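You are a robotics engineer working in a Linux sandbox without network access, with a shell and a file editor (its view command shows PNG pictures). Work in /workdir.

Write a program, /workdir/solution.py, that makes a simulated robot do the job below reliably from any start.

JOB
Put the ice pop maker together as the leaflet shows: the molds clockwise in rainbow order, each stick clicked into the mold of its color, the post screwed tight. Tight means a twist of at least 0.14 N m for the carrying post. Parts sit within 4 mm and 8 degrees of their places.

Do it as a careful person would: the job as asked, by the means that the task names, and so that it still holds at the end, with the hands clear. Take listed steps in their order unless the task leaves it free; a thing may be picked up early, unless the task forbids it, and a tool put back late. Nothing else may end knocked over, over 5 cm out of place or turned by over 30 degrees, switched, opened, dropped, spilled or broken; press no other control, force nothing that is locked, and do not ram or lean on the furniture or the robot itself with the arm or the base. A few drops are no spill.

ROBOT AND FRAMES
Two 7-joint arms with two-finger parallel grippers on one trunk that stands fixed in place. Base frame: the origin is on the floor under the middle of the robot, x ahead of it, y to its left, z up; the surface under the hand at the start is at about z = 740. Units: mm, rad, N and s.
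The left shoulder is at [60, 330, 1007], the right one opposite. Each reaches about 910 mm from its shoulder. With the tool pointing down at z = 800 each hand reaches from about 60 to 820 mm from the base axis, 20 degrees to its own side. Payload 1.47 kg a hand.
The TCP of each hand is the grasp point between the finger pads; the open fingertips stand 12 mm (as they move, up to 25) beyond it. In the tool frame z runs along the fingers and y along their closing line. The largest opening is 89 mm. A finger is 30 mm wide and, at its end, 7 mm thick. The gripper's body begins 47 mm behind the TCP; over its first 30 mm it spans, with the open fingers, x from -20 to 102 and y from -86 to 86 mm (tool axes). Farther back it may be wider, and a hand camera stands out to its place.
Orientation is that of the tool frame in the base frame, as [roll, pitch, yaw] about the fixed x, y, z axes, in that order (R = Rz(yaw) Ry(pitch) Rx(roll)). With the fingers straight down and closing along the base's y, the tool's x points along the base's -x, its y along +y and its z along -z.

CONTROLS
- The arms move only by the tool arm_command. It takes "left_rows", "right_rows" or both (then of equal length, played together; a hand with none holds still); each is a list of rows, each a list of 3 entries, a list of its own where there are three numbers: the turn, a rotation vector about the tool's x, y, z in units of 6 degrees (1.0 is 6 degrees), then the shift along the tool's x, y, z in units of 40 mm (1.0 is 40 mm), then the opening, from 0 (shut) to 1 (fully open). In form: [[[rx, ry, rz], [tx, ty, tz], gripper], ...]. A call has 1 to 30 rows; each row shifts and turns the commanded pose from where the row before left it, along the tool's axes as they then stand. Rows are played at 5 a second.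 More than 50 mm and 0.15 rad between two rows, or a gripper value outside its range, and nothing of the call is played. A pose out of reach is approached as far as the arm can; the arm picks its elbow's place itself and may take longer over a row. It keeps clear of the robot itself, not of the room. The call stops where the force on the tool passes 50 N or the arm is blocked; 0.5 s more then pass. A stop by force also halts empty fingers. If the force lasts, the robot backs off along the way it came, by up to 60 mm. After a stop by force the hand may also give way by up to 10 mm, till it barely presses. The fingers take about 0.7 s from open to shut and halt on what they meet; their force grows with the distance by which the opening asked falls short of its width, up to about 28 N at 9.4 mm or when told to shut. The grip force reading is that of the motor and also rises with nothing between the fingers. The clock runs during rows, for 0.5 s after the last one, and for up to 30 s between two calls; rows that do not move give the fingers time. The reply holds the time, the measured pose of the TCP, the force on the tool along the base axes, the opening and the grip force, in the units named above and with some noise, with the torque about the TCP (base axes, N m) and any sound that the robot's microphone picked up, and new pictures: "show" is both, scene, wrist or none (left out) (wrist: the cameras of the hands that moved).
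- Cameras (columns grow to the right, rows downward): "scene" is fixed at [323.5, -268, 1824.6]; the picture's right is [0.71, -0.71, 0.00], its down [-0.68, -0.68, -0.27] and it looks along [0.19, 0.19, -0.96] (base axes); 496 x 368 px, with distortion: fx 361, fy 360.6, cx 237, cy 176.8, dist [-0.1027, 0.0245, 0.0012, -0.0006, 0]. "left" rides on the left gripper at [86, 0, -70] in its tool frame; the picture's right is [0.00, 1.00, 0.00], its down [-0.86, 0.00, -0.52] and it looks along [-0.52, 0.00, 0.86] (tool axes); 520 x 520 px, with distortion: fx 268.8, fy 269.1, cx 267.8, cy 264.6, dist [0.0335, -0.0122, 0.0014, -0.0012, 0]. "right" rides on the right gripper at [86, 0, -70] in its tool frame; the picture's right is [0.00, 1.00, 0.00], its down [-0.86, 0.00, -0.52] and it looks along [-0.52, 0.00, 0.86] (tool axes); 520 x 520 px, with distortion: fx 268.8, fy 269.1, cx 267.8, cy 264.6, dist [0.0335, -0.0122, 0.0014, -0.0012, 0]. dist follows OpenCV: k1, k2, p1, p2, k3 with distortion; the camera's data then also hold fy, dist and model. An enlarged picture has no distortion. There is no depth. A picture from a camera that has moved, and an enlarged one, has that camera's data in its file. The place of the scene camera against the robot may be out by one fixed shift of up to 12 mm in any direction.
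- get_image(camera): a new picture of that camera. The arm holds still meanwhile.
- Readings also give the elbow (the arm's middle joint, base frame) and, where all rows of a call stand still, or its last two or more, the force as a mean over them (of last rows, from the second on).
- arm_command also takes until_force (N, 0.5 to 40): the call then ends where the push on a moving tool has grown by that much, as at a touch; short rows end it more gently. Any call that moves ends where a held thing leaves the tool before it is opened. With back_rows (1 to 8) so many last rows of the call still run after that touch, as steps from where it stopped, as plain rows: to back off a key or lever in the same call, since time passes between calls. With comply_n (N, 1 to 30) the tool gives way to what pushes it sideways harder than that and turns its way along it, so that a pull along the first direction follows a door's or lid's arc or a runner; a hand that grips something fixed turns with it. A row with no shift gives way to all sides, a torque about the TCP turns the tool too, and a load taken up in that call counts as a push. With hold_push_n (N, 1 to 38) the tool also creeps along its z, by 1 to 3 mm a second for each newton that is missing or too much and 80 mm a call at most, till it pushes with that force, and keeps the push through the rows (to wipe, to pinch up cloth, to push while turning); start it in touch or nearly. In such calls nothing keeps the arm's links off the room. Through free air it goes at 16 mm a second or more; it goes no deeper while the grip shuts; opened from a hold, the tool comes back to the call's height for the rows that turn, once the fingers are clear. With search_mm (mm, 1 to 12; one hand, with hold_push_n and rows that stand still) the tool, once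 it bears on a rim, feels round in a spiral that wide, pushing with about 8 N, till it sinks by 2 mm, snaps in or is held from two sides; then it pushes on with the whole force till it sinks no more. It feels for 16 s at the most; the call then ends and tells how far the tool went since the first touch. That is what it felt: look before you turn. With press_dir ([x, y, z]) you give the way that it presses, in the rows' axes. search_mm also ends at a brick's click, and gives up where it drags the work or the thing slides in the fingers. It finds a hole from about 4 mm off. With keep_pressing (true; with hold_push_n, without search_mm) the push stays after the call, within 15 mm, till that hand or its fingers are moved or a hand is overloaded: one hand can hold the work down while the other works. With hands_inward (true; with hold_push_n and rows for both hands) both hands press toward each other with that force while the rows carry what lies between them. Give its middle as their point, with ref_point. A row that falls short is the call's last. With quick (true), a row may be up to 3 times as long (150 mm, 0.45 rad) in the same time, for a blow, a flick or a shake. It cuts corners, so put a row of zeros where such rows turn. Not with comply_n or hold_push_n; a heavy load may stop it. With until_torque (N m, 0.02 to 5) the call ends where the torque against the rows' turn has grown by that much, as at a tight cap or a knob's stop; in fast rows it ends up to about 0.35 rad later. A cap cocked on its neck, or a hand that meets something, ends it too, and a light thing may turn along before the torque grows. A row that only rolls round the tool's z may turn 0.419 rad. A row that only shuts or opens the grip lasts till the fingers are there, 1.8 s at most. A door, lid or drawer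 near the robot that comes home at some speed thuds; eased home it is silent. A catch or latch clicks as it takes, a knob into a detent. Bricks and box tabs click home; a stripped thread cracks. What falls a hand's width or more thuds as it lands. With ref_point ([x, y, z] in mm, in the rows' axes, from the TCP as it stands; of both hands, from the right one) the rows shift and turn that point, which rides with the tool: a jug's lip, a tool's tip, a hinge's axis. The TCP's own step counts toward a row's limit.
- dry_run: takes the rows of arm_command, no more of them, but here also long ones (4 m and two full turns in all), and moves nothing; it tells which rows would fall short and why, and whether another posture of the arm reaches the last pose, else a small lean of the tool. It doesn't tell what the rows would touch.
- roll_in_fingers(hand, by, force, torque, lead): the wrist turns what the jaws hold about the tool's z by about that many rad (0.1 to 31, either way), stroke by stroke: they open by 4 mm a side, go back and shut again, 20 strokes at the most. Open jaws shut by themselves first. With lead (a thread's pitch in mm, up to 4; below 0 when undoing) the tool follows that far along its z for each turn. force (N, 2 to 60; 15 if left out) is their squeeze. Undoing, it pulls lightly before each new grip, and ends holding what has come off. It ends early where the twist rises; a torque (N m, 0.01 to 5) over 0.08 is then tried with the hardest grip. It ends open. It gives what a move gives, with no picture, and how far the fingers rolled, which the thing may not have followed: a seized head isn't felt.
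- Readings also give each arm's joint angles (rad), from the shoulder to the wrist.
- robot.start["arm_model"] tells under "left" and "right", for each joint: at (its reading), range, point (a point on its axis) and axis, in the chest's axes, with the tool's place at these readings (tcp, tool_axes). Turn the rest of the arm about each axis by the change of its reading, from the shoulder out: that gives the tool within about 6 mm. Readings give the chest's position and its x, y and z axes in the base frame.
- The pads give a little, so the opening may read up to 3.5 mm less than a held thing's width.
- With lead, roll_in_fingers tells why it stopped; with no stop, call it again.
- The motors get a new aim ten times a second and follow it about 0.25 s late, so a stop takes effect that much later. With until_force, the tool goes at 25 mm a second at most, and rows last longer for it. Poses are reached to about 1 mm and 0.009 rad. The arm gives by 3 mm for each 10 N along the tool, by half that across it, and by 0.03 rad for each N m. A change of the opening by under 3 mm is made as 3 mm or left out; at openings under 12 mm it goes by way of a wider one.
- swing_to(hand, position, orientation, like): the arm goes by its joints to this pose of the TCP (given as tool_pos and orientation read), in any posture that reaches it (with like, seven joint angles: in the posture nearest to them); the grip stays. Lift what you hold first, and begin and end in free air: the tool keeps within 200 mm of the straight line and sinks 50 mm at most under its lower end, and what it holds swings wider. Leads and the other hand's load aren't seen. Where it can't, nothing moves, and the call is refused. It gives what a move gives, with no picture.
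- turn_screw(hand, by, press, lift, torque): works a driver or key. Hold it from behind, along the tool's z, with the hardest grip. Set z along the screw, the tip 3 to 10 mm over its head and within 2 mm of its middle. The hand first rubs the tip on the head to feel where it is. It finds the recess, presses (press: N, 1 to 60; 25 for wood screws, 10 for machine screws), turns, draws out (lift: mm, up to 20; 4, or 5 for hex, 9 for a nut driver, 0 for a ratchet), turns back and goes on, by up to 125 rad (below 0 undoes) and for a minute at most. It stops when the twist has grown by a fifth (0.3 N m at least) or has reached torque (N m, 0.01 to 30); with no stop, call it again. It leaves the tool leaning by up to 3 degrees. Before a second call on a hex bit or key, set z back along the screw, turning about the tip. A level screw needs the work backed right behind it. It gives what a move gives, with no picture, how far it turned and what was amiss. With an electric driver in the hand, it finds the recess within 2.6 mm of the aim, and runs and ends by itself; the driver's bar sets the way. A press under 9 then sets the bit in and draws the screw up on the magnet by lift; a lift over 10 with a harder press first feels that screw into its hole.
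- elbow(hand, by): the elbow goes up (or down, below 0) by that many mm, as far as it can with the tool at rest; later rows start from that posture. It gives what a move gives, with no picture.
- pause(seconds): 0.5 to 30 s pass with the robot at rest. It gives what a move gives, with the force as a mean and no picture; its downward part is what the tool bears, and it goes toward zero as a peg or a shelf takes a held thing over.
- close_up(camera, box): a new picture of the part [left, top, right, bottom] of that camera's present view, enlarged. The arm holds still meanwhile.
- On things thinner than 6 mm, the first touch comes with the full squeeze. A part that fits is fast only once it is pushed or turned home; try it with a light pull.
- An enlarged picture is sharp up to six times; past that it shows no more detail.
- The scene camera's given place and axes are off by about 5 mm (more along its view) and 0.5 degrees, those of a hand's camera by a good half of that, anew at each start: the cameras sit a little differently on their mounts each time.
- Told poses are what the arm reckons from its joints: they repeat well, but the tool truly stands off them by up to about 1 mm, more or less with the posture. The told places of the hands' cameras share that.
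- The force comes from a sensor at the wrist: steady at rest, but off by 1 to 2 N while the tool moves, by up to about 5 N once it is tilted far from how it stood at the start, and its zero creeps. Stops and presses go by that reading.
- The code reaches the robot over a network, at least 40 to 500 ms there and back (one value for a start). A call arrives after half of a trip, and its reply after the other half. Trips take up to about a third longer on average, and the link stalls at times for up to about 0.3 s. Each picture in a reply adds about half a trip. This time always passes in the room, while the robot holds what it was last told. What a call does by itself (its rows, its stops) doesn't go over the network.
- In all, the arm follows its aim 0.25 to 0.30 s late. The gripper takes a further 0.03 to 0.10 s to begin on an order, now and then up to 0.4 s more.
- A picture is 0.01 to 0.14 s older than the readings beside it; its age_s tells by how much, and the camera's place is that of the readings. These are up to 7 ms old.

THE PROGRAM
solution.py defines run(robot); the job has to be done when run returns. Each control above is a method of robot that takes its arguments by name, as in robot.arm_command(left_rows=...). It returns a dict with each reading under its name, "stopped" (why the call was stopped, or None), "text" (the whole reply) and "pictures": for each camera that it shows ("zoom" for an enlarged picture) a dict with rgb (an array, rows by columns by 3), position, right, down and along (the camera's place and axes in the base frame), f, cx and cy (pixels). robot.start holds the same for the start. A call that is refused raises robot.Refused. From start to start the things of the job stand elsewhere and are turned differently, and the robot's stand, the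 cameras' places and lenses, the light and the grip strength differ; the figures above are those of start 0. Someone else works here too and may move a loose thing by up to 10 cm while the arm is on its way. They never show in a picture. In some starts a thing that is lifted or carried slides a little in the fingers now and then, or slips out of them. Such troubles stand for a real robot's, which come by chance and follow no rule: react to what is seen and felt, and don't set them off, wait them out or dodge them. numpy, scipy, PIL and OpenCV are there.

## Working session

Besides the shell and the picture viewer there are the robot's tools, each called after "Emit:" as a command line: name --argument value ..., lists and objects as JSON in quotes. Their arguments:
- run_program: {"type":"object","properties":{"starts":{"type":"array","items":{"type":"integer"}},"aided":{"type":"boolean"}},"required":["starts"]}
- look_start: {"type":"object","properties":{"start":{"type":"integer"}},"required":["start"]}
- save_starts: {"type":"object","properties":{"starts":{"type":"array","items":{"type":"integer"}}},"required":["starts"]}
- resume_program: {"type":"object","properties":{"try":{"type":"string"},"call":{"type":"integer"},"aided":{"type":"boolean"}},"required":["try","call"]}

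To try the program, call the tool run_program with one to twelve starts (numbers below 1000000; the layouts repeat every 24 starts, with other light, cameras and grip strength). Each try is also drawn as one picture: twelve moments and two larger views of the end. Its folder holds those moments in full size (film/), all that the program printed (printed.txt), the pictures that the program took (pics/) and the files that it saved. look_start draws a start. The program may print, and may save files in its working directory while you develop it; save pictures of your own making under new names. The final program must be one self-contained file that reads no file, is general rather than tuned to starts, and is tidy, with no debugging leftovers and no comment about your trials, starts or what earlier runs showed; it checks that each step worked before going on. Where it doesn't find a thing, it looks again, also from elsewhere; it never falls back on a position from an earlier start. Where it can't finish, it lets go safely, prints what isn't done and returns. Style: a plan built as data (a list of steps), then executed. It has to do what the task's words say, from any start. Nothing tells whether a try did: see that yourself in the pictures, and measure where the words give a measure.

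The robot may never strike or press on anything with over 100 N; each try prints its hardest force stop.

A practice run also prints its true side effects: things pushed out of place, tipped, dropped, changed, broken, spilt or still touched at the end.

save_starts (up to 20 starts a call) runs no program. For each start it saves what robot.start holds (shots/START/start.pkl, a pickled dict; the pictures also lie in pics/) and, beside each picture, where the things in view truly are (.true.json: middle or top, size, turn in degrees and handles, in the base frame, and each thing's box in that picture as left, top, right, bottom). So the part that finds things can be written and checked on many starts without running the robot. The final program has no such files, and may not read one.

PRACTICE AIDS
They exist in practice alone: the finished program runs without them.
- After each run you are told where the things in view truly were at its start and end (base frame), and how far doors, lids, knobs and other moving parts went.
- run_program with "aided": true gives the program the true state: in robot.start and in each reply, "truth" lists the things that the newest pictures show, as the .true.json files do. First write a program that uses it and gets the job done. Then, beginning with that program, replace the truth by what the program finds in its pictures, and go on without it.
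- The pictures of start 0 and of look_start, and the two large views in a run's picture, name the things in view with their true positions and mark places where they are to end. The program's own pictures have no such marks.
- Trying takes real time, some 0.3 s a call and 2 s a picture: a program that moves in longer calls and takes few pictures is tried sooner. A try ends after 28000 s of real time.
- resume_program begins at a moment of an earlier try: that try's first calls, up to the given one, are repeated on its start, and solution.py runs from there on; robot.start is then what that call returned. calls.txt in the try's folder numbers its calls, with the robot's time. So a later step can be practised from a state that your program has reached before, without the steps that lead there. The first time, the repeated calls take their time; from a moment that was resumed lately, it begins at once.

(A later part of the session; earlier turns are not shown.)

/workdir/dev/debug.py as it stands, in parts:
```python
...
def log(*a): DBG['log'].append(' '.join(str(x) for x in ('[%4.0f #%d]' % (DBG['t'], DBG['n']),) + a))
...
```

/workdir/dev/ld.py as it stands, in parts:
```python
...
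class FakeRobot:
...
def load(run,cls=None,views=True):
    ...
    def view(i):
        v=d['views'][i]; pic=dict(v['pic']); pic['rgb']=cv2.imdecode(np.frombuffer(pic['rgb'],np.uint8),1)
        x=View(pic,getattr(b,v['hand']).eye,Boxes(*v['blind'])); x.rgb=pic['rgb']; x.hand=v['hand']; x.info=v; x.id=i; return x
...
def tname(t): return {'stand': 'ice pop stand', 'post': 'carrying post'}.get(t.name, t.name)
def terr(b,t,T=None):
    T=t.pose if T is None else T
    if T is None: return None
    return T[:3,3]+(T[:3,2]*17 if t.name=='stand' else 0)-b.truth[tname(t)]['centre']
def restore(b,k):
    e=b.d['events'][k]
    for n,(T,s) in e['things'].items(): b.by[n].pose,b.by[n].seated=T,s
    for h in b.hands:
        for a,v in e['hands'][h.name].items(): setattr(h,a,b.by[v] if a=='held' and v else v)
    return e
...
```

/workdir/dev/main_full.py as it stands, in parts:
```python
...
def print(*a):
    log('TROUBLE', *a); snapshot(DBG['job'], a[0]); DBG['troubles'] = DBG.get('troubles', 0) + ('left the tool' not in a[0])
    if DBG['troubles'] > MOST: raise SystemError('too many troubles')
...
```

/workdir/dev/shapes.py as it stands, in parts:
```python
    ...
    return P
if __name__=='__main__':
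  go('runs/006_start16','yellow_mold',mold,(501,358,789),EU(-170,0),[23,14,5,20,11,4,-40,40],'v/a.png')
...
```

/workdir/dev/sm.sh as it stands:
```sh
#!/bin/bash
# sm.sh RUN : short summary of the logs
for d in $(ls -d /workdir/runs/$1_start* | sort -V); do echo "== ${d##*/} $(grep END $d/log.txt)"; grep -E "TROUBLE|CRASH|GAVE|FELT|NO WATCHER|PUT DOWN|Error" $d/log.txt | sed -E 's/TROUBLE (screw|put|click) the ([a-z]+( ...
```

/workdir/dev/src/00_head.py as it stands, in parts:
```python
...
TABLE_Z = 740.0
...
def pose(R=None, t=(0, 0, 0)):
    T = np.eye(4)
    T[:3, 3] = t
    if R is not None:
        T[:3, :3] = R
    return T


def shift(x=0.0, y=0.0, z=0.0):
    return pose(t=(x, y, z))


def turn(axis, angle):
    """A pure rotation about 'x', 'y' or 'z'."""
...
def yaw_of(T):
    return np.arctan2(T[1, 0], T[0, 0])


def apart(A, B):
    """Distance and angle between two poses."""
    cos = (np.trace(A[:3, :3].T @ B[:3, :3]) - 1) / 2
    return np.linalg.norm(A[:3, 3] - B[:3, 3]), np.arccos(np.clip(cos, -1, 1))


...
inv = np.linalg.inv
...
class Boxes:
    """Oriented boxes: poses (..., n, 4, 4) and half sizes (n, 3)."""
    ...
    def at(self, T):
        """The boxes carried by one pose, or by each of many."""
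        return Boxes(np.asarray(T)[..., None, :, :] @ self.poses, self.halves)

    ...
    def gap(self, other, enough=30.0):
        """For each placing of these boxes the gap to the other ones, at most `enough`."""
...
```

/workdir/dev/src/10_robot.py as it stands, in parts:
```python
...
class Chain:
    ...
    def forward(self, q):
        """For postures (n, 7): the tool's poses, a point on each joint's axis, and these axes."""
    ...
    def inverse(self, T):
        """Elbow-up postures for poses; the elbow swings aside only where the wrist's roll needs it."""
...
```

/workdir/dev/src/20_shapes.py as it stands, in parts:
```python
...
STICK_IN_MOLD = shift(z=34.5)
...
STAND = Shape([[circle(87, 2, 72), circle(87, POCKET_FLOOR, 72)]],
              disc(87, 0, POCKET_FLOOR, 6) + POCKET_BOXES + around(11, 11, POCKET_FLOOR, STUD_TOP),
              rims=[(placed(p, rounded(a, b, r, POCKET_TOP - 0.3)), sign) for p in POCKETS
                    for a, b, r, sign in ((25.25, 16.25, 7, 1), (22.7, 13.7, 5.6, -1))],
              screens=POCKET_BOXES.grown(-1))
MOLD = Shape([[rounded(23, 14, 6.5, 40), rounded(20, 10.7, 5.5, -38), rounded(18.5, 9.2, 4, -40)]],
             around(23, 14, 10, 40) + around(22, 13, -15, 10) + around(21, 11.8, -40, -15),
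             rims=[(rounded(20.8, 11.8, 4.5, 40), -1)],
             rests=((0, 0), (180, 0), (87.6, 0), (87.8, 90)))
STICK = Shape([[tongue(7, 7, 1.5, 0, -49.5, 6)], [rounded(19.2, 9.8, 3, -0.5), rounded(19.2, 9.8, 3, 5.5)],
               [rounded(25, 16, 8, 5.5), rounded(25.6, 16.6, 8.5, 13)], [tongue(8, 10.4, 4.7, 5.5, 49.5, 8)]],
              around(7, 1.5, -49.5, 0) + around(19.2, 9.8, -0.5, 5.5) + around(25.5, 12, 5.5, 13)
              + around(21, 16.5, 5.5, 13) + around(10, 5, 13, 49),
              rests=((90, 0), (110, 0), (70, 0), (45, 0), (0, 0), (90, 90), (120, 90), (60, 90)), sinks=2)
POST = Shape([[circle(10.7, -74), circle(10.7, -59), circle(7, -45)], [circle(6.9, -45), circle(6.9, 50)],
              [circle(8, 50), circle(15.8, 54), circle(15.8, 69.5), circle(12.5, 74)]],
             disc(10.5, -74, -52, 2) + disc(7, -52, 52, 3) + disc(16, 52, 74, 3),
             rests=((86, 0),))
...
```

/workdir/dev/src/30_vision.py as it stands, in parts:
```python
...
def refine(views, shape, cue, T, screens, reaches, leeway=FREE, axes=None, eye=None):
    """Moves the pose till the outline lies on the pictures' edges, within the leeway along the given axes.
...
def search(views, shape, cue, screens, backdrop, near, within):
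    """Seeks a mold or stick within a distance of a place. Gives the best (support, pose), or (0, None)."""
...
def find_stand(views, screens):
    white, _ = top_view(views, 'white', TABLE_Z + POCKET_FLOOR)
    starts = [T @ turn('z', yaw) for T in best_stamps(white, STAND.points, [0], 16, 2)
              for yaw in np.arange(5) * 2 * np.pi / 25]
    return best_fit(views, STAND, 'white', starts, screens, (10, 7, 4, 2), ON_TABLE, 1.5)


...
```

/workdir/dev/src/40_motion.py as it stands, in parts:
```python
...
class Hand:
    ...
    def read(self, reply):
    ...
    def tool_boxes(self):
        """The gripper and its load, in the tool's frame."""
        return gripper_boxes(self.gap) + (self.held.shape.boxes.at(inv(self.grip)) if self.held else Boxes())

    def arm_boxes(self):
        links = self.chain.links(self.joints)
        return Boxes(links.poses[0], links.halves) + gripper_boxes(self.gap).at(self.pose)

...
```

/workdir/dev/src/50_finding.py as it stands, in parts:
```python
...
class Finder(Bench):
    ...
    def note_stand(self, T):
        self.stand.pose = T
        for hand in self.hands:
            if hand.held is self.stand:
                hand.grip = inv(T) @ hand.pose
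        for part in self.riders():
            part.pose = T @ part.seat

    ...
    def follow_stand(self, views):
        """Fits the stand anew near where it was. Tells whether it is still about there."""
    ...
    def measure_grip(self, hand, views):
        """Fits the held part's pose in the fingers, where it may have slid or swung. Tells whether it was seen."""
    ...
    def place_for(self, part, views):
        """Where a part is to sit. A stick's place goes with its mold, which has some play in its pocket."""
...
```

Emit:
run_program --starts '[0,1,2,3,5,23]' --aided true

```text
start 0: the program ran to its end; ended at 1515 s after 718 calls; force stops 0; side effects: none; picture: runs/013_start0/film.png
truly, at the start (base frame, mm): ice pop stand middle [557.0, -66.0, 757.0], turned 28.0 degrees; red mold middle [623.0, 294.0, 789.0], turned 47.0 degrees; orange mold middle [711.0, 93.0, 789.0], turned 97.0 degrees; yellow mold middle [553.0, 309.0, 789.0], turned -15.0 degrees; green mold middle [653.0, 122.0, 789.0], turned -142.0 degrees; blue mold middle [585.0, 228.0, 789.0], turned 159.0 degrees; red stick middle [521.0, -337.0, 757.0], turned -141.0 degrees; orange stick middle [755.0, -439.0, 760.0], turned 125.0 degrees; yellow stick middle [555.0, -419.0, 765.0], turned -144.0 degrees; green stick middle [738.0, -337.0, 765.0], turned -25.0 degrees; blue stick middle [653.0, -431.0, 765.0], turned -140.0 degrees; carrying post middle [753.0, 199.0, 759.0], turned 18.0 degrees; stick board middle [643.0, -328.0, 774.0], turned -93.0 degrees; mold board middle [638.0, 207.0, 750.0], turned -90.0 degrees
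truly, at the end (base frame, mm): ice pop stand middle [510.0, -36.0, 757.0], turned 28.0 degrees; red mold middle [563.0, -62.0, 788.0], turned 65.0 degrees; orange mold middle [502.0, -95.0, 788.0], turned 171.0 degrees; yellow mold middle [451.0, -46.0, 788.0], turned -80.0 degrees; green mold middle [483.0, 16.0, 788.0], turned -153.0 degrees; blue mold middle [551.0, 6.0, 788.0], turned -44.0 degrees; red stick middle [563.0, -62.0, 823.0], turned 65.0 degrees; orange stick middle [502.0, -95.0, 823.0], turned -8.0 degrees; yellow stick middle [451.0, -46.0, 823.0], turned -80.0 degrees; green stick middle [483.0, 16.0, 823.0], turned -152.0 degrees; blue stick middle [551.0, 6.0, 823.0], turned 136.0 degrees; carrying post middle [510.0, -36.0, 834.0], turned 144.0 degrees; stick board middle [643.0, -328.0, 774.0], turned -93.0 degrees; mold board middle [638.0, 207.0, 750.0], turned -90.0 degrees

start 1: the program ran to its end; ended at 1189 s after 649 calls; force stops 0; side effects: pop stick yellow is still touched; picture: runs/013_start1/film.png
truly, at the start (base frame, mm): ice pop stand middle [575.0, -75.0, 757.0], turned 70.0 degrees; red mold middle [575.0, 388.0, 752.0], turned -1.0 degrees; orange mold middle [553.0, 270.0, 789.0], turned 5.0 degrees; yellow mold middle [614.0, 311.0, 789.0], turned -121.0 degrees; green mold middle [699.0, 141.0, 789.0], turned -2.0 degrees; blue mold middle [480.0, 210.0, 752.0], turned -124.0 degrees; red stick middle [496.0, -399.0, 757.0], turned -45.0 degrees; orange stick middle [654.0, -436.0, 765.0], turned -151.0 degrees; yellow stick middle [514.0, -328.0, 757.0], turned 102.0 degrees; green stick middle [635.0, -274.0, 765.0], turned -8.0 degrees; blue stick middle [523.0, -245.0, 765.0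], turned -147.0 degrees; carrying post middle [750.0, 338.0, 754.0], turned -135.0 degrees; stick board middle [641.0, -329.0, 774.0], turned -89.0 degrees; mold board middle [631.0, 201.0, 750.0], turned -88.0 degrees
truly, at the end (base frame, mm): ice pop stand middle [529.0, -31.0, 757.0], turned 71.0 degrees; red mold middle [585.0, -13.0, 788.0], turned -73.0 degrees; orange mold middle [562.0, -80.0, 788.0], turned -145.0 degrees; yellow mold middle [494.0, -78.0, 788.0], turned -37.0 degrees; green mold middle [474.0, -12.0, 788.0], turned 71.0 degrees; blue mold middle [529.0, 28.0, 788.0], turned 178.0 degrees; red stick middle [585.0, -13.0, 823.0], turned 107.0 degrees; orange stick middle [416.0, 190.0, 757.0], turned 154.0 degrees; yellow stick middle [496.0, -75.0, 829.0], turned -32.0 degrees; green stick middle [635.0, -274.0, 765.0], turned -8.0 degrees; blue stick middle [522.0, -245.0, 765.0], turned -147.0 degrees; carrying post middle [529.0, -31.0, 834.0], turned 98.0 degrees; stick board middle [641.0, -329.0, 774.0], turned -89.0 degrees; mold board middle [631.0, 201.0, 750.0], turned -88.0 degrees; ice pop leaflet middle [904.0, -78.0, 873.0], turned -86.0 degrees

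start 2: the program ran to its end; ended at 1279 s after 692 calls; force stops 0; side effects: none; picture: runs/013_start2/film.png
truly, at the start (base frame, mm): ice pop stand middle [613.0, -42.0, 757.0], turned -90.0 degrees; red mold middle [602.0, 175.0, 789.0], turned -37.0 degrees; orange mold middle [481.0, 22.0, 780.0], turned 19.0 degrees; yellow mold middle [619.0, 383.0, 752.0], turned -174.0 degrees; green mold middle [636.0, 231.0, 789.0], turned -1.0 degrees; blue mold middle [487.0, 203.0, 752.0], turned 106.0 degrees; red stick middle [508.0, -381.0, 761.0], turned 39.0 degrees; orange stick middle [635.0, -267.0, 765.0], turned -36.0 degrees; yellow stick middle [506.0, -289.0, 757.0], turned -53.0 degrees; green stick middle [702.0, -167.0, 757.0], turned -164.0 degrees; blue stick middle [764.0, -343.0, 757.0], turned 2.0 degrees; carrying post middle [712.0, 230.0, 763.0], turned -103.0 degrees; mold board middle [638.0, 207.0, 750.0], turned -90.0 degrees; stick board middle [635.0, -297.0, 774.0], turned -90.0 degrees
truly, at the end (base frame, mm): ice pop stand middle [468.0, -103.0, 757.0], turned -66.0 degrees; red mold middle [521.0, -79.0, 788.0], turned -66.0 degrees; orange mold middle [508.0, -146.0, 788.0], turned 42.0 degrees; yellow mold middle [439.0, -154.0, 788.0], turned -30.0 degrees; green mold middle [409.0, -90.0, 788.0], turned 78.0 degrees; blue mold middle [462.0, -43.0, 788.0], turned 6.0 degrees; red stick middle [521.0, -79.0, 823.0], turned 115.0 degrees; orange stick middle [508.0, -146.0, 823.0], turned 42.0 degrees; yellow stick middle [439.0, -154.0, 823.0], turned -30.0 degrees; green stick middle [409.0, -90.0, 823.0], turned -100.0 degrees; blue stick middle [462.0, -43.0, 823.0], turned -174.0 degrees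; carrying post middle [468.0, -103.0, 834.0], turned 48.0 degrees; stick board middle [633.0, -297.0, 774.0], turned -90.0 degrees; mold board middle [638.0, 207.0, 750.0], turned -90.0 degrees

start 3: the program ran to its end; ended at 1234 s after 696 calls; force stops 0; side effects: none; picture: runs/013_start3/film.png
truly, at the start (base frame, mm): ice pop stand middle [506.0, 5.0, 757.0], turned 87.0 degrees; red mold middle [442.0, 187.0, 752.0], turned -81.0 degrees; orange mold middle [676.0, 141.0, 789.0], turned 114.0 degrees; yellow mold middle [503.0, 333.0, 789.0], turned 168.0 degrees; green mold middle [622.0, 192.0, 789.0], turned -77.0 degrees; blue mold middle [674.0, 316.0, 789.0], turned 25.0 degrees; red stick middle [483.0, -332.0, 766.0], turned -152.0 degrees; orange stick middle [572.0, -343.0, 765.0], turned 174.0 degrees; yellow stick middle [479.0, -211.0, 757.0], turned -57.0 degrees; green stick middle [620.0, -204.0, 801.0], turned -99.0 degrees; blue stick middle [691.0, -313.0, 763.0], turned 159.0 degrees; carrying post middle [549.0, 175.0, 760.0], turned 178.0 degrees; stick board middle [587.0, -260.0, 774.0], turned -99.0 degrees; mold board middle [588.0, 257.0, 750.0], turned -90.0 degrees
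truly, at the end (base frame, mm): ice pop stand middle [505.0, 6.0, 757.0], turned 87.0 degrees; red mold middle [554.0, 38.0, 788.0], turned 123.0 degrees; orange mold middle [551.0, -31.0, 788.0], turned -129.0 degrees; yellow mold middle [484.0, -48.0, 788.0], turned 159.0 degrees; green mold middle [446.0, 9.0, 788.0], turned -93.0 degrees; blue mold middle [490.0, 64.0, 788.0], turned -165.0 degrees; red stick middle [554.0, 38.0, 823.0], turned 124.0 degrees; orange stick middle [551.0, -31.0, 823.0], turned 52.0 degrees; yellow stick middle [484.0, -48.0, 823.0], turned -22.0 degrees; green stick middle [446.0, 9.0, 823.0], turned 88.0 degrees; blue stick middle [490.0, 64.0, 823.0], turned -165.0 degrees; carrying post middle [505.0, 6.0, 834.0], turned 146.0 degrees; stick board middle [587.0, -260.0, 774.0], turned -99.0 degrees; mold board middle [588.0, 257.0, 750.0], turned -90.0 degrees

start 5: the program ran to its end; ended at 1391 s after 722 calls; force stops 0; side effects: pop stick blue is still touched; picture: runs/013_start5/film.png
truly, at the start (base frame, mm): ice pop stand middle [652.0, 63.0, 757.0], turned -95.0 degrees; red mold middle [638.0, 307.0, 789.0], turned 119.0 degrees; orange mold middle [686.0, 202.0, 789.0], turned 109.0 degrees; yellow mold middle [716.0, 388.0, 789.0], turned -169.0 degrees; green mold middle [640.0, 496.0, 752.0], turned 3.0 degrees; blue mold middle [818.0, 153.0, 752.0], turned -136.0 degrees; red stick middle [565.0, -208.0, 758.0], turned 57.0 degrees; orange stick middle [689.0, -102.0, 765.0], turned -31.0 degrees; yellow stick middle [638.0, -203.0, 803.0], turned -90.0 degrees; green stick middle [659.0, -345.0, 762.0], turned -73.0 degrees; blue stick middle [779.0, -228.0, 765.0],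 turned 0.0 degrees; carrying post middle [839.0, 399.0, 754.0], turned 4.0 degrees; stick board middle [688.0, -203.0, 774.0], turned -90.0 degrees; mold board middle [693.0, 307.0, 750.0], turned -89.0 degrees
truly, at the end (base frame, mm): ice pop stand middle [531.0, 48.0, 757.0], turned -95.0 degrees; red mold middle [590.0, 42.0, 788.0], turned -93.0 degrees; orange mold middle [545.0, -10.0, 788.0], turned 14.0 degrees; yellow mold middle [480.0, 18.0, 788.0], turned -59.0 degrees; green mold middle [487.0, 87.0, 788.0], turned 49.0 degrees; blue mold middle [555.0, 103.0, 788.0], turned 158.0 degrees; red stick middle [590.0, 42.0, 823.0], turned 87.0 degrees; orange stick middle [545.0, -10.0, 823.0], turned 14.0 degrees; yellow stick middle [480.0, 18.0, 823.0], turned 121.0 degrees; green stick middle [487.0, 87.0, 823.0], turned -132.0 degrees; blue stick middle [370.0, -51.0, 1025.0], turned 3.0 degrees; carrying post middle [531.0, 48.0, 834.0], turned 120.0 degrees; stick board middle [688.0, -203.0, 774.0], turned -90.0 degrees

start 23: the program ran to its end; ended at 1216 s after 633 calls; force stops 0; side effects: none; picture: runs/013_start23/film.png
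truly, at the start (base frame, mm): ice pop stand middle [696.0, -43.0, 757.0], turned -9.0 degrees; red mold middle [680.0, 208.0, 789.0], turned -134.0 degrees; orange mold middle [523.0, 156.0, 752.0], turned -111.0 degrees; yellow mold middle [823.0, 225.0, 752.0], turned -87.0 degrees; green mold middle [732.0, 282.0, 789.0], turned -142.0 degrees; blue mold middle [592.0, 197.0, 789.0], turned 82.0 degrees; red stick middle [565.0, -405.0, 757.0], turned -51.0 degrees; orange stick middle [791.0, -223.0, 765.0], turned -27.0 degrees; yellow stick middle [564.0, -328.0, 765.0], turned 166.0 degrees; green stick middle [588.0, -221.0, 765.0], turned 154.0 degrees; blue stick middle [681.0, -423.0, 765.0], turned -97.0 degrees; carrying post middle [667.0, 361.0, 758.0], turned 85.0 degrees; stick board middle [688.0, -303.0, 774.0], turned -90.0 degrees
truly, at the end (base frame, mm): ice pop stand middle [511.0, -45.0, 757.0], turned -8.0 degrees; red mold middle [569.0, -35.0, 788.0], turned -80.0 degrees; orange mold middle [537.0, -98.0, 788.0], turned 28.0 degrees; yellow mold middle [470.0, -87.0, 788.0], turned 135.0 degrees; green mold middle [457.0, -19.0, 788.0], turned 64.0 degrees; blue mold middle [520.0, 14.0, 788.0], turned 172.0 degrees; red stick middle [569.0, -35.0, 823.0], turned 101.0 degrees; orange stick middle [537.0, -98.0, 823.0], turned 26.0 degrees; yellow stick middle [470.0, -87.0, 823.0], turned -46.0 degrees; green stick middle [457.0, -19.0, 823.0], turned -116.0 degrees; blue stick middle [520.0, 14.0, 823.0], turned 171.0 degrees; carrying post middle [511.0, -45.0, 834.0], turned 179.0 degrees; stick board middle [688.0, -303.0, 774.0], turned -90.0 degrees; mold board middle [672.0, 233.0, 750.0], turned -79.0 degrees
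```

```bash
cd /workdir; dev/sm.sh 013 150
```

```text
== 013_start0 [1515 #718] END 11 cpu 137
[ 169 #65] post: SLIP
[ 191 #76] post: there is no way to take the post
[ 678 #287] blue mold: SLIP
[ 742 #322] blue mold: there is no clear way for the left hand
[ 750 #323] PUT DOWN blue mold
[ 932 #413] red stick: there is no clear way for the left hand
[1187 #550] yellow stick: the yellow stick cannot be brought over its seat
[1413 #671] blue stick: there is no clear way for the left hand
[1488 #702] FELT 0.7 [-2.4  3.3  8. ] [-1.2  3.7  4.9] [ 0.4 -0.1 -0.2] time: 1487.8
== 013_start1 [1188 #649] END 7 cpu 127
[ 627 #329] red stick: there is no clear way for the right hand
[ 692 #363] FELT 3.3 [-0.5 -0.6  7.7] [ 0.3 -0.   2.2] [-0.1  0.2  0.7] time: 691.9
[ 781 #417] FELT 9.0 [0.4 0.9 7.5] [0.7 2.3 1. ] [0.5 0.2 0.6] time: 781.4
[ 781 #417] orange stick: the orange stick caught on a rim
[ 806 #441] orange stick: the orange stick does not hold still in the fingers
[ 813 #445] PUT DOWN orange stick
[ 915 #499] FELT 4.3 [-1.  -0.6  8.6] [ 0.3 -1.5  1.3] [-0.2  0.3  0.3] time: 914.8
[ 915 #499] orange stick: the orange stick caught on a rim
[ 959 #517] FELT 5.0 [-0.6  0.5  7.1] [ 0.4 -0.5  1. ] [ 0.8  0.3 -0.8] time: 958.7
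[ 959 #517] orange stick: the orange stick caught on a rim
[ 967 #520] PUT DOWN orange stick
[1053 #569] FELT 9.6 [0.  0.4 9.1] [-0.9  0.7  1.8] [ 0.1  0.4 -0.3] time: 1052.8
[1053 #569] orange stick: the orange stick caught on a rim
[1078 #593] orange stick: the orange stick does not hold still in the fingers
[1086 #597] PUT DOWN orange stick
[1188 #649] FELT 8.9 [-0.6  0.6  8. ] [-0.6 -0.2  0.9] [0.4 0.  0.8] time: 1188.5
[1188 #649] yellow stick: the yellow stick caught on a rim
[1188 #649] GAVE UP
== 013_start2 [1279 #692] END 11 cpu 130
[ 409 #163] orange mold: the orange mold cannot be brought over its seat
[ 417 #167] orange mold: the orange mold cannot be brought over its seat
[ 417 #167] PUT DOWN orange mold
[ 847 #426] orange stick: there is no clear way for the left hand
[ 958 #494] yellow stick: the yellow stick cannot be brought over its seat
[ 968 #498] yellow stick: the yellow stick cannot be brought over its seat
[ 968 #498] PUT DOWN yellow stick
[1118 #591] green stick: there is no clear way for the left hand
== 013_start3 [1234 #696] END 11 cpu 145
[ 127 #57] post: there is no clear way for the left hand
[ 577 #283] FELT -0.7 [-0.1 -0.2  0.8] [-1.   1.3 26.1] [ 0.3 -0.9 -0.1] time: 577.2
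[ 638 #324] red stick: there is no clear way for the left hand
[ 710 #358] FELT 0.9 [ 0.8 -2.1  7.8] [-0.1  0.7  3.4] [-0.2  0.1 -0.7] time: 709.8
[ 850 #451] yellow stick: there is no clear way for the left hand
[ 889 #474] yellow stick: the yellow stick cannot be brought over its seat
[ 893 #475] PUT DOWN yellow stick
[ 943 #505] yellow stick: there is no clear way for the right hand
[ 992 #540] yellow stick: the yellow stick does not hold still in the fingers
[1001 #545] PUT DOWN yellow stick
== 013_start5 [1390 #722] END 10 cpu 162
[ 600 #286] blue mold: the blue mold cannot be brought over its seat
[ 630 #303] blue mold: the blue mold cannot be brought over its seat
[ 630 #303] PUT DOWN blue mold
[ 743 #356] FELT 19.9 [ 1.4 -1.9  5.2] [-2.6  0.   0.5] [-0.7 -0.2 -1.7] time: 742.8
[ 743 #356] blue mold: the blue mold caught on a rim
[ 797 #376] FELT 19.3 [-1.2 -0.3  8.5] [-3.7  0.5  0.4] [-0.5  0.1 -0.4] time: 797.0
[ 797 #376] blue mold: the blue mold caught on a rim
[ 808 #379] PUT DOWN blue mold
[ 857 #404] blue mold: the left hand missed the blue mold
[ 895 #425] blue mold: the left hand missed the blue mold
[1116 #554] FELT 3.5 [ 1.5 -2.1  9.1] [-1.3  1.3  1.3] [0.3 0.2 0.3] time: 1115.5
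[1214 #611] FELT 2.7 [-1.3 -0.6  6.9] [-1.4 -0.7  1.5] [-0.1 -0.5  1.7] time: 1214.2
[1257 #637] blue mold: the blue mold is not where it was
[1390 #722] blue stick: there is no clear way for the left hand
[1390 #722] GAVE UP
== 013_start23 [1216 #633] END 11 cpu 141
[ 535 #223] yellow mold: SLIP
[ 763 #363] red stick: there is no clear way for the left hand
[1103 #569] blue stick: the blue stick slipped out of the right hand
```

```bash
cd /workdir && cat > dev/gofail.py <<'E'
exec(open('dev/ld.py').read())
import os
def parts_room(b,h,q):
    tool,links=h.tool_boxes().at(h.chain.forward(q)[0]),h.chain.links(q)
    names={t.name:t.boxes for t in [b.stand]+b.parts if t is not h.held and t.pose is not None}
    names.update(leaf=b.leaflet,walls=b.walls,troughs=b.troughs,table=b.table,cloth=b.cloth)
    out={}
    for k,v in names.items():
        for n,x in(('t',tool),('l',links)):
            g=x.gap(v).min()
            if g<18: out[n+':'+k]=round(g)
    for n,x,m in(('t',tool,15),('l',links,30)):
        g=x.gap(h.other.arm_boxes(),70).min()-m
        if g<18: out[n+':arm']=round(g)
    return out
for d in sorted(glob.glob(f'runs/{sys.argv[1]}*')):
    b=load(os.path.basename(d))
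    for k,e in enumerate(b.d['events']):
        if e['why']=='go':
            restore(b,k); h=getattr(b,e['goal'][0]); T=e['goal'][1]; q,ok=h.chain.inverse(T)
            L=[l for l in open(d+'/log.txt') if 'REFUSED' in l and abs(int(l.split('#')[1].split(']')[0])-e['call'])<5]
            print(d[-7:],e['call'],h.name,h.held and h.held.name,'from',h.pose[:3,3],parts_room(b,h,h.joints),'to',T[:3,3],ok,parts_room(b,h,q),'other',h.other.pose[:3,3],'refused',len(L))
E
python3 dev/gofail.py 013; grep -h REFUSED runs/013_*/log.txt | sed 's/.*REFUSED//' | sort | uniq -c
```

```text
_start0 322 left blue mold from [646.1  68.3 851.2] {} to [440.  166.1 862.7] [ True] {} other [ 380.6 -299.6 1060.4] refused 4
_start0 413 left red stick from [ 440.5 -109.4 1044.3] {} to [439.6  38.1 940.4] [ True] {} other [ 380.3 -300.4 1060. ] refused 3
_start0 671 left blue stick from [562.9 245.  892.7] {} to [440.3  41.8 931.5] [ True] {} other [ 380.2 -299.5 1059.5] refused 3
_start1 329 right red stick from [ 512.1 -383.5  904.1] {} to [ 505.  -149.5  853.8] [ True] {} other [ 380.1  300.  1059.9] refused 4
_start2 426 left orange stick from [505.9 160.  943.5] {} to [514.6  36.2 920.1] [ True] {} other [ 380.1 -299.2 1059.8] refused 3
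_start2 591 left green stick from [504.3 164.9 950.4] {} to [505.   38.8 999.7] [ True] {} other [ 380.6 -300.2 1060.1] refused 3
start23 363 left red stick from [505.7 163.1 948.3] {} to [504.9  37.9 999.9] [ True] {} other [ 379.8 -300.1 1059.9] refused 3
_start3 57 left post from [478.5 198.5 916. ] {} to [578.2  33.9 863.1] [ True] {} other [ 380.2 -300.1 1060.1] refused 3
_start3 324 left red stick from [ 478.   -32.2 1000.1] {} to [439.7  38.  940. ] [ True] {} other [ 380.5 -299.7 1060.1] refused 3
_start3 451 left yellow stick from [ 377.3  -23.2 1069.4] {} to [440.   38.4 939.7] [ True] {} other [ 380.  -299.3 1060.1] refused 4
_start3 505 right yellow stick from [ 373.7 -119.9  852.5] {} to [ 440.  -153.5  855.1] [ True] {} other [ 379.7  300.2 1060.6] refused 4
_start5 722 left blue stick from [ 370.4  -18.3 1053.1] {} to [440.3  41.3 932.3] [ True] {} other [ 379.9 -300.  1060.2] refused 4
     72  swing_to it found no way there; nothing moved
```

```bash
cd /workdir && cat > dev/t6.py <<'E'
exec(open('dev/ld.py').read())
import os
np.set_printoptions(precision=2)
for d in sorted(glob.glob(f'runs/013*')):
    b=load(os.path.basename(d))
    for k,e in enumerate(b.d['events']):
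        if e['why']=='go':
            restore(b,k); h=getattr(b,e['goal'][0]); T=e['goal'][1]; q,ok=h.chain.inverse(T)
            _,P,A=h.chain.forward(q)
            print(d[-7:],h.name[0],h.joints,'->',q[0],'z',T[:3,2],'x',T[:3,0],'wrist',P[0,5].round(),'elb',P[0,3].round())
print(h.chain.low,h.chain.high)
E
python3 dev/t6.py; sed -n 315,323p runs/013_start0/calls.txt
```

```text
_start0 l [ 0.54  0.79 -0.04  1.23 -0.28  1.23  2.  ] -> [ 0.01  0.06  0.    2.47  1.16  1.04 -2.42] z [-0.   -0.79 -0.61] x [-0.   -0.61  0.79] wrist [ 390.  326. 1059.] elb [ 131.  329. 1296.]
_start0 l [ 0.72  0.13  0.04  1.78  0.37  0.98 -0.99] -> [0.13 0.24 0.   2.42 1.69 1.5  2.57] z [ 0. -1. -0.] x [-0.86 -0.01  0.5 ] wrist [ 404.  284. 1009.] elb [ 181.  314. 1279.]
_start0 l [-0.32  0.61  0.01  1.88  1.23  1.63 -2.44] -> [0.19 0.12 0.   2.43 1.59 1.26 0.59] z [ 0.   -0.97 -0.24] x [ 0.03  0.24 -0.97] wrist [ 396.  266. 1052.] elb [ 145.  314. 1292.]
_start1 r [-0.1   0.03 -0.02  2.2   0.01  0.91  2.24] -> [-0.04  0.36  0.    2.21  1.29  1.22 -2.53] z [-0.    0.9  -0.43] x [-0.    0.43  0.9 ] wrist [ 462. -346. 1015.] elb [ 212. -336. 1263.]
_start2 l [-0.15  0.28  0.01  2.19  1.31  1.49 -2.57] -> [0.1  0.55 0.   2.09 1.66 1.61 0.05] z [-0.04 -1.    0.08] x [ 0.43 -0.09 -0.9 ] wrist [488. 289. 967.] elb [ 256.  311. 1230.]
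_start2 l [-0.18  0.14  0.1   2.22  1.18  1.31 -2.31] -> [0.11 0.26 0.   2.2  1.65 1.51 2.59] z [-0.01 -1.    0.  ] x [-0.94  0.01  0.33] wrist [ 459.  286. 1058.] elb [ 185.  316. 1276.]
start23 l [-0.18  0.14  0.09  2.22  1.2   1.31 -2.33] -> [0.11 0.25 0.   2.21 1.66 1.5  0.58] z [ 0. -1. -0.] x [ 0.1  0.  -1. ] wrist [ 457.  285. 1060.] elb [ 184.  316. 1278.]
_start3 l [ 0.32 -0.15 -0.    2.42 -0.07  0.69  1.47] -> [ 0.41  0.35  0.    2.09  1.6   0.55 -2.74] z [ 0.31 -0.7  -0.64] x [-0.31 -0.71  0.63] wrist [ 454.  158. 1053.] elb [ 197.  270. 1264.]
_start3 l [ 0.6  -0.07  0.    2.29  1.51  0.53 -2.45] -> [0.13 0.25 0.   2.42 1.68 1.51 2.16] z [-0. -1. -0.] x [-0.99  0.    0.11] wrist [ 406.  285. 1008.] elb [ 183.  314. 1277.]
_start3 l [ 0.59 -0.33  0.02  2.3   0.87  0.9  -1.44] -> [0.13 0.26 0.   2.41 1.68 1.52 1.85] z [-0.01 -1.    0.  ] x [-0.98  0.01 -0.18] wrist [ 408.  286. 1006.] elb [ 185.  314. 1277.]
_start3 r [ 0.52 -0.12  0.06  2.53  0.05  0.73  1.62] -> [-0.11  0.29  0.    2.42  1.34  1.34 -2.69] z [-0.    0.95 -0.3 ] x [-0.    0.3   0.95] wrist [ 407. -368.  995.] elb [ 193. -344. 1273.]
_start5 l [ 0.47 -0.35  0.01  2.53  1.56  0.99 -1.98] -> [0.19 0.11 0.   2.43 1.58 1.26 0.65] z [-0.   -0.97 -0.25] x [-0.03  0.25 -0.97] wrist [ 396.  265. 1053.] elb [ 144.  314. 1292.]
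[-3.05 -2.02 -3.05 -0.05 -3.05 -1.66 -3.05] [3.05 2.06 3.05 3.16 3.05 3.11 3.05]
315 738.4 s get_image
316 740.4 s arm_command
317 742.5 s arm_command
318 750.0 s swing_to
319 757.0 s swing_to
320 761.2 s arm_command
321 762.8 s arm_command
322 764.6 s arm_command
323 770.6 s swing_to
```

```bash
cd /workdir && awk -F'[#\\]]' '$2>=340 && $2<=520' runs/013_start1/log.txt | grep -v -E "REFUSED|stopped|located" | cut -c1-150 | sed 's/  */ /g'
```

```text
[ 658 #346] grip left [109, 110] gap 18.7 score 0.56 moved [-0.2 -0.8 -0.6] [ 0. 0.1 -0.1] err [ 0.7 1.6 -0.4] tilt 26/25
[ 667 #353] grip left [112, 113] gap 20.2 score 0.64 moved [-0.2 0.9 1.1] [-0.4 0.1 -0.5] err [ 0.7 -0.1 1. ] tilt 0/1
[ 667 #353] stand True [112, 113] [-0. -0.3 0. ] [-0. -0. -0.3] err [-0.4 -0.4 -2.4] tilt 0/0
[ 667 #353] mold at [-0.2 0.5 0.1] [ 0. 0. -0.6] err [ 0.7 -0.5 -2.5] tilt 0/0
[ 669 #357] grip left [114, 115] gap 20.2 score 0.62 moved [ 0.1 0.8 -1.3] [5.3 0.1 0.6] err [ 0.6 -1.1 0.1] tilt 5/0
[ 669 #357] stand True [114, 115] [-0.1 0.2 0. ] [-0. -0. -0.] err [-0.3 -0.3 -2.4] tilt 0/0
[ 669 #357] mold at [-2.5 -0.4 0.1] [ 0. -0. 0.2] err [-0.7 1.5 -2.5] tilt 0/0
[ 671 #360] grip left [116, 117] gap 20.2 score 0.59 moved [-0.3 0.1 -0.3] [ 0.3 0.3 -0. ] err [-0.3 -0.2 -0.5] tilt 0/6
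[ 671 #360] stand True [116, 117] [-0.1 0.4 0. ] [-0. -0. -0.] err [ 0.1 -0.1 -2.4] tilt 0/0
[ 671 #360] mold at [-2.3 -0.8 0.1] [ 0. -0. 0.4] err [-0.6 1.3 -2.5] tilt 0/0
[ 675 #362] lowered 5.5 [-0.6 0. 1.2]
[ 692 #363] FELT 3.3 [-0.5 -0.6 7.7] [ 0.3 -0. 2.2] [-0.1 0.2 0.7] time: 691.9
[ 697 #367] heard: snap [ 1. 0.2 25.3]
[ 702 #373] stand True [118, 119] [0.1 0.3 0. ] [-0. -0. 0.3] err [ 0.4 -0.1 -2.4] tilt 0/0
[ 702 #373] seat red stick True [118, 119] 0.70 [-1. 0.6 2.6] [-0.2 0.5 -1.2] err [ 0.1 -1.4 -3.1] tilt 0/0
[ 714 #379] pick orange stick right w14 play7 cost2.6 z-33 lean100 tilt 10
[ 728 #386] pass right w20 play6 cost0.0 z26 lean0 [ 505. -125.9 874.3]
[ 737 #392] grip right [124, 125] gap 14.0 score 0.84 moved [-0.5 -0.8 0. ] [ 1. -0.3 -0.3] err [-0.3 1.7 -0.2] tilt 31/31
[ 747 #400] grip left [126, 127] gap 18.7 score 0.64 moved [-0.4 -0.6 -0.6] [0.1 0.1 0.8] err [ 0.3 1.8 -0.3] tilt 32/31
[ 757 #407] grip left [129, 130] gap 20.2 score 0.70 moved [-0. -0.7 0.8] [-0.7 0.1 -0.3] err [ 0.4 -2.2 0.9] tilt 1/1
[ 757 #407] stand True [129, 130] [-0.4 -0.2 0. ] [-0. 0. -0.1] err [ 0. 0.2 -2.4] tilt 0/0
[ 757 #407] mold at [ 0.6 -0.4 0.1] [ 0. 0. -0.6] err [-0.2 -0.5 -2.6] tilt 0/0
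[ 760 #411] grip left [131, 132] gap 20.2 score 0.61 moved [-0. -0.3 0.7] [0.8 0. 0.1] err [ 0.5 -2.8 1.8] tilt 1/0
[ 760 #411] stand True [131, 132] [0.1 0.1 0. ] [-0. 0. 0.2] err [ 0.1 0.1 -2.4] tilt 0/0
[ 760 #411] mold at [-0.1 -2. 0.1] [ 0. -0. -5.6] err [-0.3 1.2 -2.6] tilt 0/0
[ 761 #414] grip left [133, 134] gap 20.2 score 0.60 moved [ 0.2 -0.5 -0.3] [-1.2 -0.1 -0.6] err [ 0.4 -3.3 2.2] tilt 1/0
[ 761 #414] stand True [133, 134] [ 0.4 -0.1 0. ] [-0. 0. -0.] err [ 0.2 -0.2 -2.4] tilt 0/0
[ 761 #414] mold at [ 0.1 -1.8 0.1] [ 0. -0. -5.8] err [-0.4 0.6 -2.6] tilt 0/0
[ 764 #416] lowered 10.0 [-0.2 0. 1. ]
[ 781 #417] FELT 9.0 [0.4 0.9 7.5] [0.7 2.3 1. ] [0.5 0.2 0.6] time: 781.4
[ 781 #417] TROUBLE click the orange stick into its mold: the orange stick caught on a rim
[ 790 #423] stand True [135] [-0.4 0.2 0. ] [ 0. -0. 0.3] err [-0.7 0.2 -2.4] tilt 0/0
[ 799 #430] grip left [137, 138] gap 20.2 score 0.67 moved [-1.1 1.6 1.1] [2.9 1.6 0.4] err [ 1. -2.3 1.6] tilt 3/3
[ 799 #430] stand True [137, 138] [-0.1 -0.3 0. ] [-0. 0. -0.] err [-1. 0.2 -2.4] tilt 0/0
[ 799 #430] mold at [0.6 0.2 0. ] [ 0. 0.1 -1.6] err [ 0.4 -0.8 -2.6] tilt 0/0
[ 802 #434] grip left [139, 140] gap 20.2 score 0.60 moved [-0.4 0. -0. ] [0.2 0.3 0.3] err [ 0.7 -2.6 2.8] tilt 0/1
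[ 802 #434] stand True [139, 140] [0.1 0.3 0. ] [-0. -0. 0.1] err [-0.7 0.2 -2.4] tilt 0/0
[ 802 #434] mold at [ 0. -1.6 0.1] [ 0. -0. -6.7] err [ 0.2 1.1 -2.6] tilt 0/0
[ 803 #437] grip left [141, 142] gap 20.2 score 0.60 moved [-0.1 -0.6 0.7] [-0.8 0. -0. ] err [ 0.9 -2.9 2.6] tilt 0/1
[ 803 #437] stand True [141, 142] [ 0.5 -0. 0. ] [-0. 0. -0.2] err [-0.6 -0.2 -2.4] tilt 0/0
[ 803 #437] mold at [ 0.6 -0.2 0. ] [ 0. 0. -1.2] err [ 0.5 -0.9 -2.6] tilt 0/0
[ 804 #440] grip left [143, 144] gap 20.2 score 0.56 moved [-0.1 0. -0.3] [0.4 0.1 0.1] err [ 1. -2.8 2.7] tilt 0/1
[ 804 #440] stand True [143, 144] [0.3 0.2 0. ] [-0. 0. -0.] err [-0.3 -0.4 -2.4] tilt 0/0
[ 804 #440] mold at [-0.2 -2. 0.1] [ 0. -0. -5.8] err [ 0.4 0.7 -2.6] tilt 0/0
[ 806 #441] TROUBLE click the orange stick into its mold: the orange stick does not hold still in the fingers
[ 813 #445] PUT DOWN orange stick
[ 842 #460] stand True [147] [-0.5 -0.6 0. ] [ 0. -0. 0.1] err [-1. -0.1 -2.4] tilt 0/0
[ 842 #460] pick orange stick left w14 play7 cost0.0 z-23 lean90 tilt 0
[ 860 #468] pass left w20 play6 cost0.0 z26 lean0 [505. 127.9 869.1]
[ 867 #473] grip left [150, 151] gap 13.7 score 0.76 moved [-0.1 -0.3 -3.3] [-0.2 0.6 -0.2] err [ 0.1 0.2 -1.8] tilt 25/25
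[ 877 #481] grip right [152, 153] gap 18.7 score 0.65 moved [ 0.3 -0.2 0.9] [-0.4 -0.2 0.4] err [-0.2 0.1 -0.8] tilt 25/25
[ 890 #489] grip right [155, 156] gap 20.5 score 0.59 moved [-0.4 -1.3 0.9] [ 0.1 0. -0.5] err [-1.4 -1. 0.8] tilt 0/1
[ 890 #489] stand True [155, 156] [ 0.6 -0.5 0. ] [ 0. -0. 0.4] err [-1.3 -0.9 -2.4] tilt 0/0
[ 890 #489] mold at [ 0.3 -2. 0.1] [ 0. 0. -0.3] err [-0.5 0.3 -2.5] tilt 0/0
[ 892 #493] grip right [157, 158] gap 20.5 score 0.63 moved [-0.2 0.1 0.5] [ 1.7 -0.2 -0.1] err [-1.6 -0.5 0.5] tilt 2/1
[ 892 #493] stand True [157, 158] [ 0.2 -0.2 0. ] [ 0. -0. 0.2] err [-1.4 -1.1 -2.4] tilt 0/0
[ 892 #493] mold at [ 1.5 -1.1 0. ] [0. 0. 2.1] err [-0.9 -1.2 -2.6] tilt 0/0
[ 894 #496] grip right [159, 160] gap 20.2 score 0.61 moved [0. 0.2 0.2] [ 1.2 -0. -0.2] err [-1.9 0.3 0.8] tilt 1/2
[ 894 #496] stand True [159, 160] [ 0.2 -0.2 0. ] [ 0. -0. -0.2] err [-1.5 -1.4 -2.4] tilt 0/0
[ 894 #496] mold at [ 1.8 -0.7 0. ] [0. 0. 0.3] err [-1.2 -2.1 -2.6] tilt 0/0
[ 897 #498] lowered 5.6 [0.1 0.5 1.3]
[ 915 #499] FELT 4.3 [-1. -0.6 8.6] [ 0.3 -1.5 1.3] [-0.2 0.3 0.3] time: 914.8
[ 915 #499] TROUBLE click the orange stick into its mold: the orange stick caught on a rim
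[ 925 #504] stand True [161] [-0.1 1. -0. ] [ 0. -0. -0.5] err [-0.6 -1. -2.4] tilt 0/0
[ 935 #510] grip right [163, 164] gap 20.2 score 0.68 moved [0.4 0.6 0.1] [-0.5 -0.5 -1.5] err [-0.6 -0.8 0.8] tilt 0/0
[ 935 #510] stand True [163, 164] [-1.7 -0.5 0. ] [ 0. -0. -0.1] err [-1.5 0.4 -2.4] tilt 0/0
[ 935 #510] mold at [0.3 1.2 0.1] [-0. -0. 1.1] err [-0.4 -0.3 -2.5] tilt 0/0
[ 938 #514] grip right [165, 166] gap 20.2 score 0.64 moved [ 0.2 -0.4 0.6] [ 0. -0.3 0.9] err [ 0.1 -0.2 1.7] tilt 1/1
[ 938 #514] stand True [165, 166] [ 0.1 -0.4 0. ] [0. 0. 0.6] err [-1.9 0.2 -2.4] tilt 0/0
[ 938 #514] mold at [0.1 1. 0. ] [0. 0. 0.6] err [-0.2 0.1 -2.6] tilt 0/0
[ 942 #516] lowered 6.0 [-0.2 0.1 0.8]
[ 959 #517] FELT 5.0 [-0.6 0.5 7.1] [ 0.4 -0.5 1. ] [ 0.8 0.3 -0.8] time: 958.7
[ 959 #517] TROUBLE click the orange stick into its mold: the orange stick caught on a rim
[ 967 #520] PUT DOWN orange stick
```

```bash
cd /workdir && cat > dev/ev.py <<'E'
exec(open('dev/ld.py').read())
import re,os
def at(b,i):
    for n,T in b.d['views'][i]['things'].items(): b.by[n].pose=T
def hovers(run):
    L=open(f'runs/{run}/log.txt').read().split('\n'); out=[]; last=-9
    for k,l in enumerate(L):
        m=re.search(r'grip (\w+) \[(\d+), (\d+)\]',l)
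        if m and 'stand True' in L[k+1]:
            i=int(m[2])
            if i>last+2: out.append((m[1],i,int(m[3])))
            last=i
    return out
def recal(b,leeway,joint=False):
    for h,ids in((b.right,range(8,12)),(b.left,range(12,16))):
        V=[b.view(i) for i in ids]; h.eye.mount=np.eye(4)
        _,T=find_stand(V,Boxes()); T[2,3]=TABLE_Z; T=shift(*T[:3,3])@turn('z',yaw_of(T))
        T=refine(V,STAND,'white',T,Boxes(),(6,4,3,2,1.5),leeway,eye=h.eye)
def held_at(b,i,name):
    at(b,i); tool=[b.d['views'][k]['tool'] for k in(i,i+1) if b.d['views'][k]['hand']==name][0]
    p=min(b.parts,key=lambda p:np.linalg.norm(p.pose[:3,3]-tool[:3,3]) if p.pose is not None else 1e9)
    return p,tool
def evaluate(b,run,verbose=False):
    rows=[]
    for name,i,j in hovers(run):
        h=getattr(b,name); p,tool=held_at(b,i,name); V=[b.view(i),b.view(j)]
        b.truth={**V[0].info['truth'],**V[1].info['truth']}
        b.stand.pose=b.stand.pose.copy(); dz=TABLE_Z-b.stand.pose[2,3]
        for q in b.parts: q.seated= q.pose is not None and apart(q.pose,b.stand.pose@q.seat)[0]<0.5
        b.note_stand(shift(z=dz*PIN)@b.stand.pose)
        h.pose,h.held,h.width=tool,p,{MOLD:46,STICK:20.5,POST:31.6}[p.shape]
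        b.measure_grip(h,V); b.follow_stand(V); place=b.place_for(p,V); h.held=None
        try:
            ref=terr(b,b.molds[b.sticks.index(p)],place@inv(STICK_IN_MOLD)) if p in b.sticks else terr(b,b.stand)
            e=terr(b,p); t=b.truth[tname(p)]
        except KeyError: continue
        tilt=np.degrees(np.arccos(p.pose[2,2]))-t['tilt']
        rows.append((p.shape is STICK,*(e-ref),tilt))
        if verbose: print(run,i,p.name,e,ref,'%.1f'%tilt)
    return rows
if __name__=='__main__':
  for PIN,leeway in((0,None),(1,(30,30,0.001,1e-5,1e-5,0.5))):
    A=[]
    for d in sorted(glob.glob(f'runs/{sys.argv[1]}*')):
        run=os.path.basename(d); b=load(run)
        if leeway: recal(b,leeway)
        r=np.array(evaluate(b,run)); A.append(r)
        print(run,[h.eye.mount[:3,3] for h in b.hands],'mean',r[:,1:].mean(0),'max',np.abs(r[:,1:]).max(0))
    A=np.vstack(A)
    for s in(0,1): r=A[A[:,0]==s]; print('stick' if s else 'other',len(r),'rms',np.sqrt((r[:,1:]**2).mean(0)).round(2).tolist())
E
time python3 dev/ev.py 013
```

```text
013_start0 [array([ 3.1, -1.4, -2.8]), array([ 1.7, -1.5, -5.4])] mean [ 0.2 -0.1 -0.4  0.6] max [2.6 1.1 2.5 2.2]
013_start1 [array([ 1.1,  3.4, -0.8]), array([ 4.4, -1.4, -1.9])] mean [-0.  -0.1  2.4  0.9] max [3.1 5.9 4.2 3.5]
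013_start2 [array([ 0.3, -0.8, -2. ]), array([0.7, 1.1, 4.5])] mean [ 0.3 -0.3 -0.   0.5] max [1.5 1.6 1.5 1.4]
013_start23 [array([ 1.1, -2.1, -6.5]), array([1.7, 0.6, 2.2])] mean [ 0.1  0.2 -1.   0.1] max [1.6 2.2 2.  1.7]
013_start3 [array([-0.3, -0.5, -2.9]), array([-0.4, -4.2, -0.1])] mean [ 0.1 -0.3 -0.7  0.5] max [1.1 3.  3.3 4. ]
013_start5 [array([-0.7, -0.6, -3.8]), array([ 2.4, -0.3, -2.9])] mean [-0.4 -0.8  0.4  0.7] max [3.7 6.4 2.9 4.3]
other 44 rms [1.09, 1.76, 1.38, 1.28]
stick 33 rms [0.8, 1.03, 1.99, 1.34]
013_start0 [array([ 3.4, -1.9, -2. ]), array([ 1.9, -1.8, -5.2])] mean [ 0.2 -0.  -0.   0.7] max [2.  1.3 2.2 2.8]
013_start1 [array([ 0.9,  5.2, -2.7]), array([ 4.2, -2. , -1.5])] mean [ 0.1 -0.5  0.2  0.3] max [1.1 3.4 1.7 1.9]
013_start2 [array([ 0.1, -1.4, -1.1]), array([0.9, 0.9, 4.9])] mean [ 0.3 -0.3  0.1  0.7] max [1.5 2.7 1.8 3.5]
013_start23 [array([ 1.3, -3. , -4.8]), array([1.4, 1.3, 1.3])] mean [0.2 0.4 0.1 0.4] max [1.3 1.8 1.9 2.3]
013_start3 [array([-0.3, -1.2, -2.1]), array([-0.8, -2.9, -1.4])] mean [ 0.  -0.2 -0.3  0.4] max [0.8 2.7 2.2 3. ]
013_start5 [array([-0.6, -0.8, -3.7]), array([ 2.6, -0.6, -2.3])] mean [-0.4 -0.8 -0.4  0.8] max [3.7 6.5 4.2 4.4]
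other 44 rms [0.92, 1.61, 1.19, 1.28]
stick 33 rms [0.61, 0.81, 1.09, 1.32]
real	1m21.074s
user	1m17.621s
sys	0m3.484s
```

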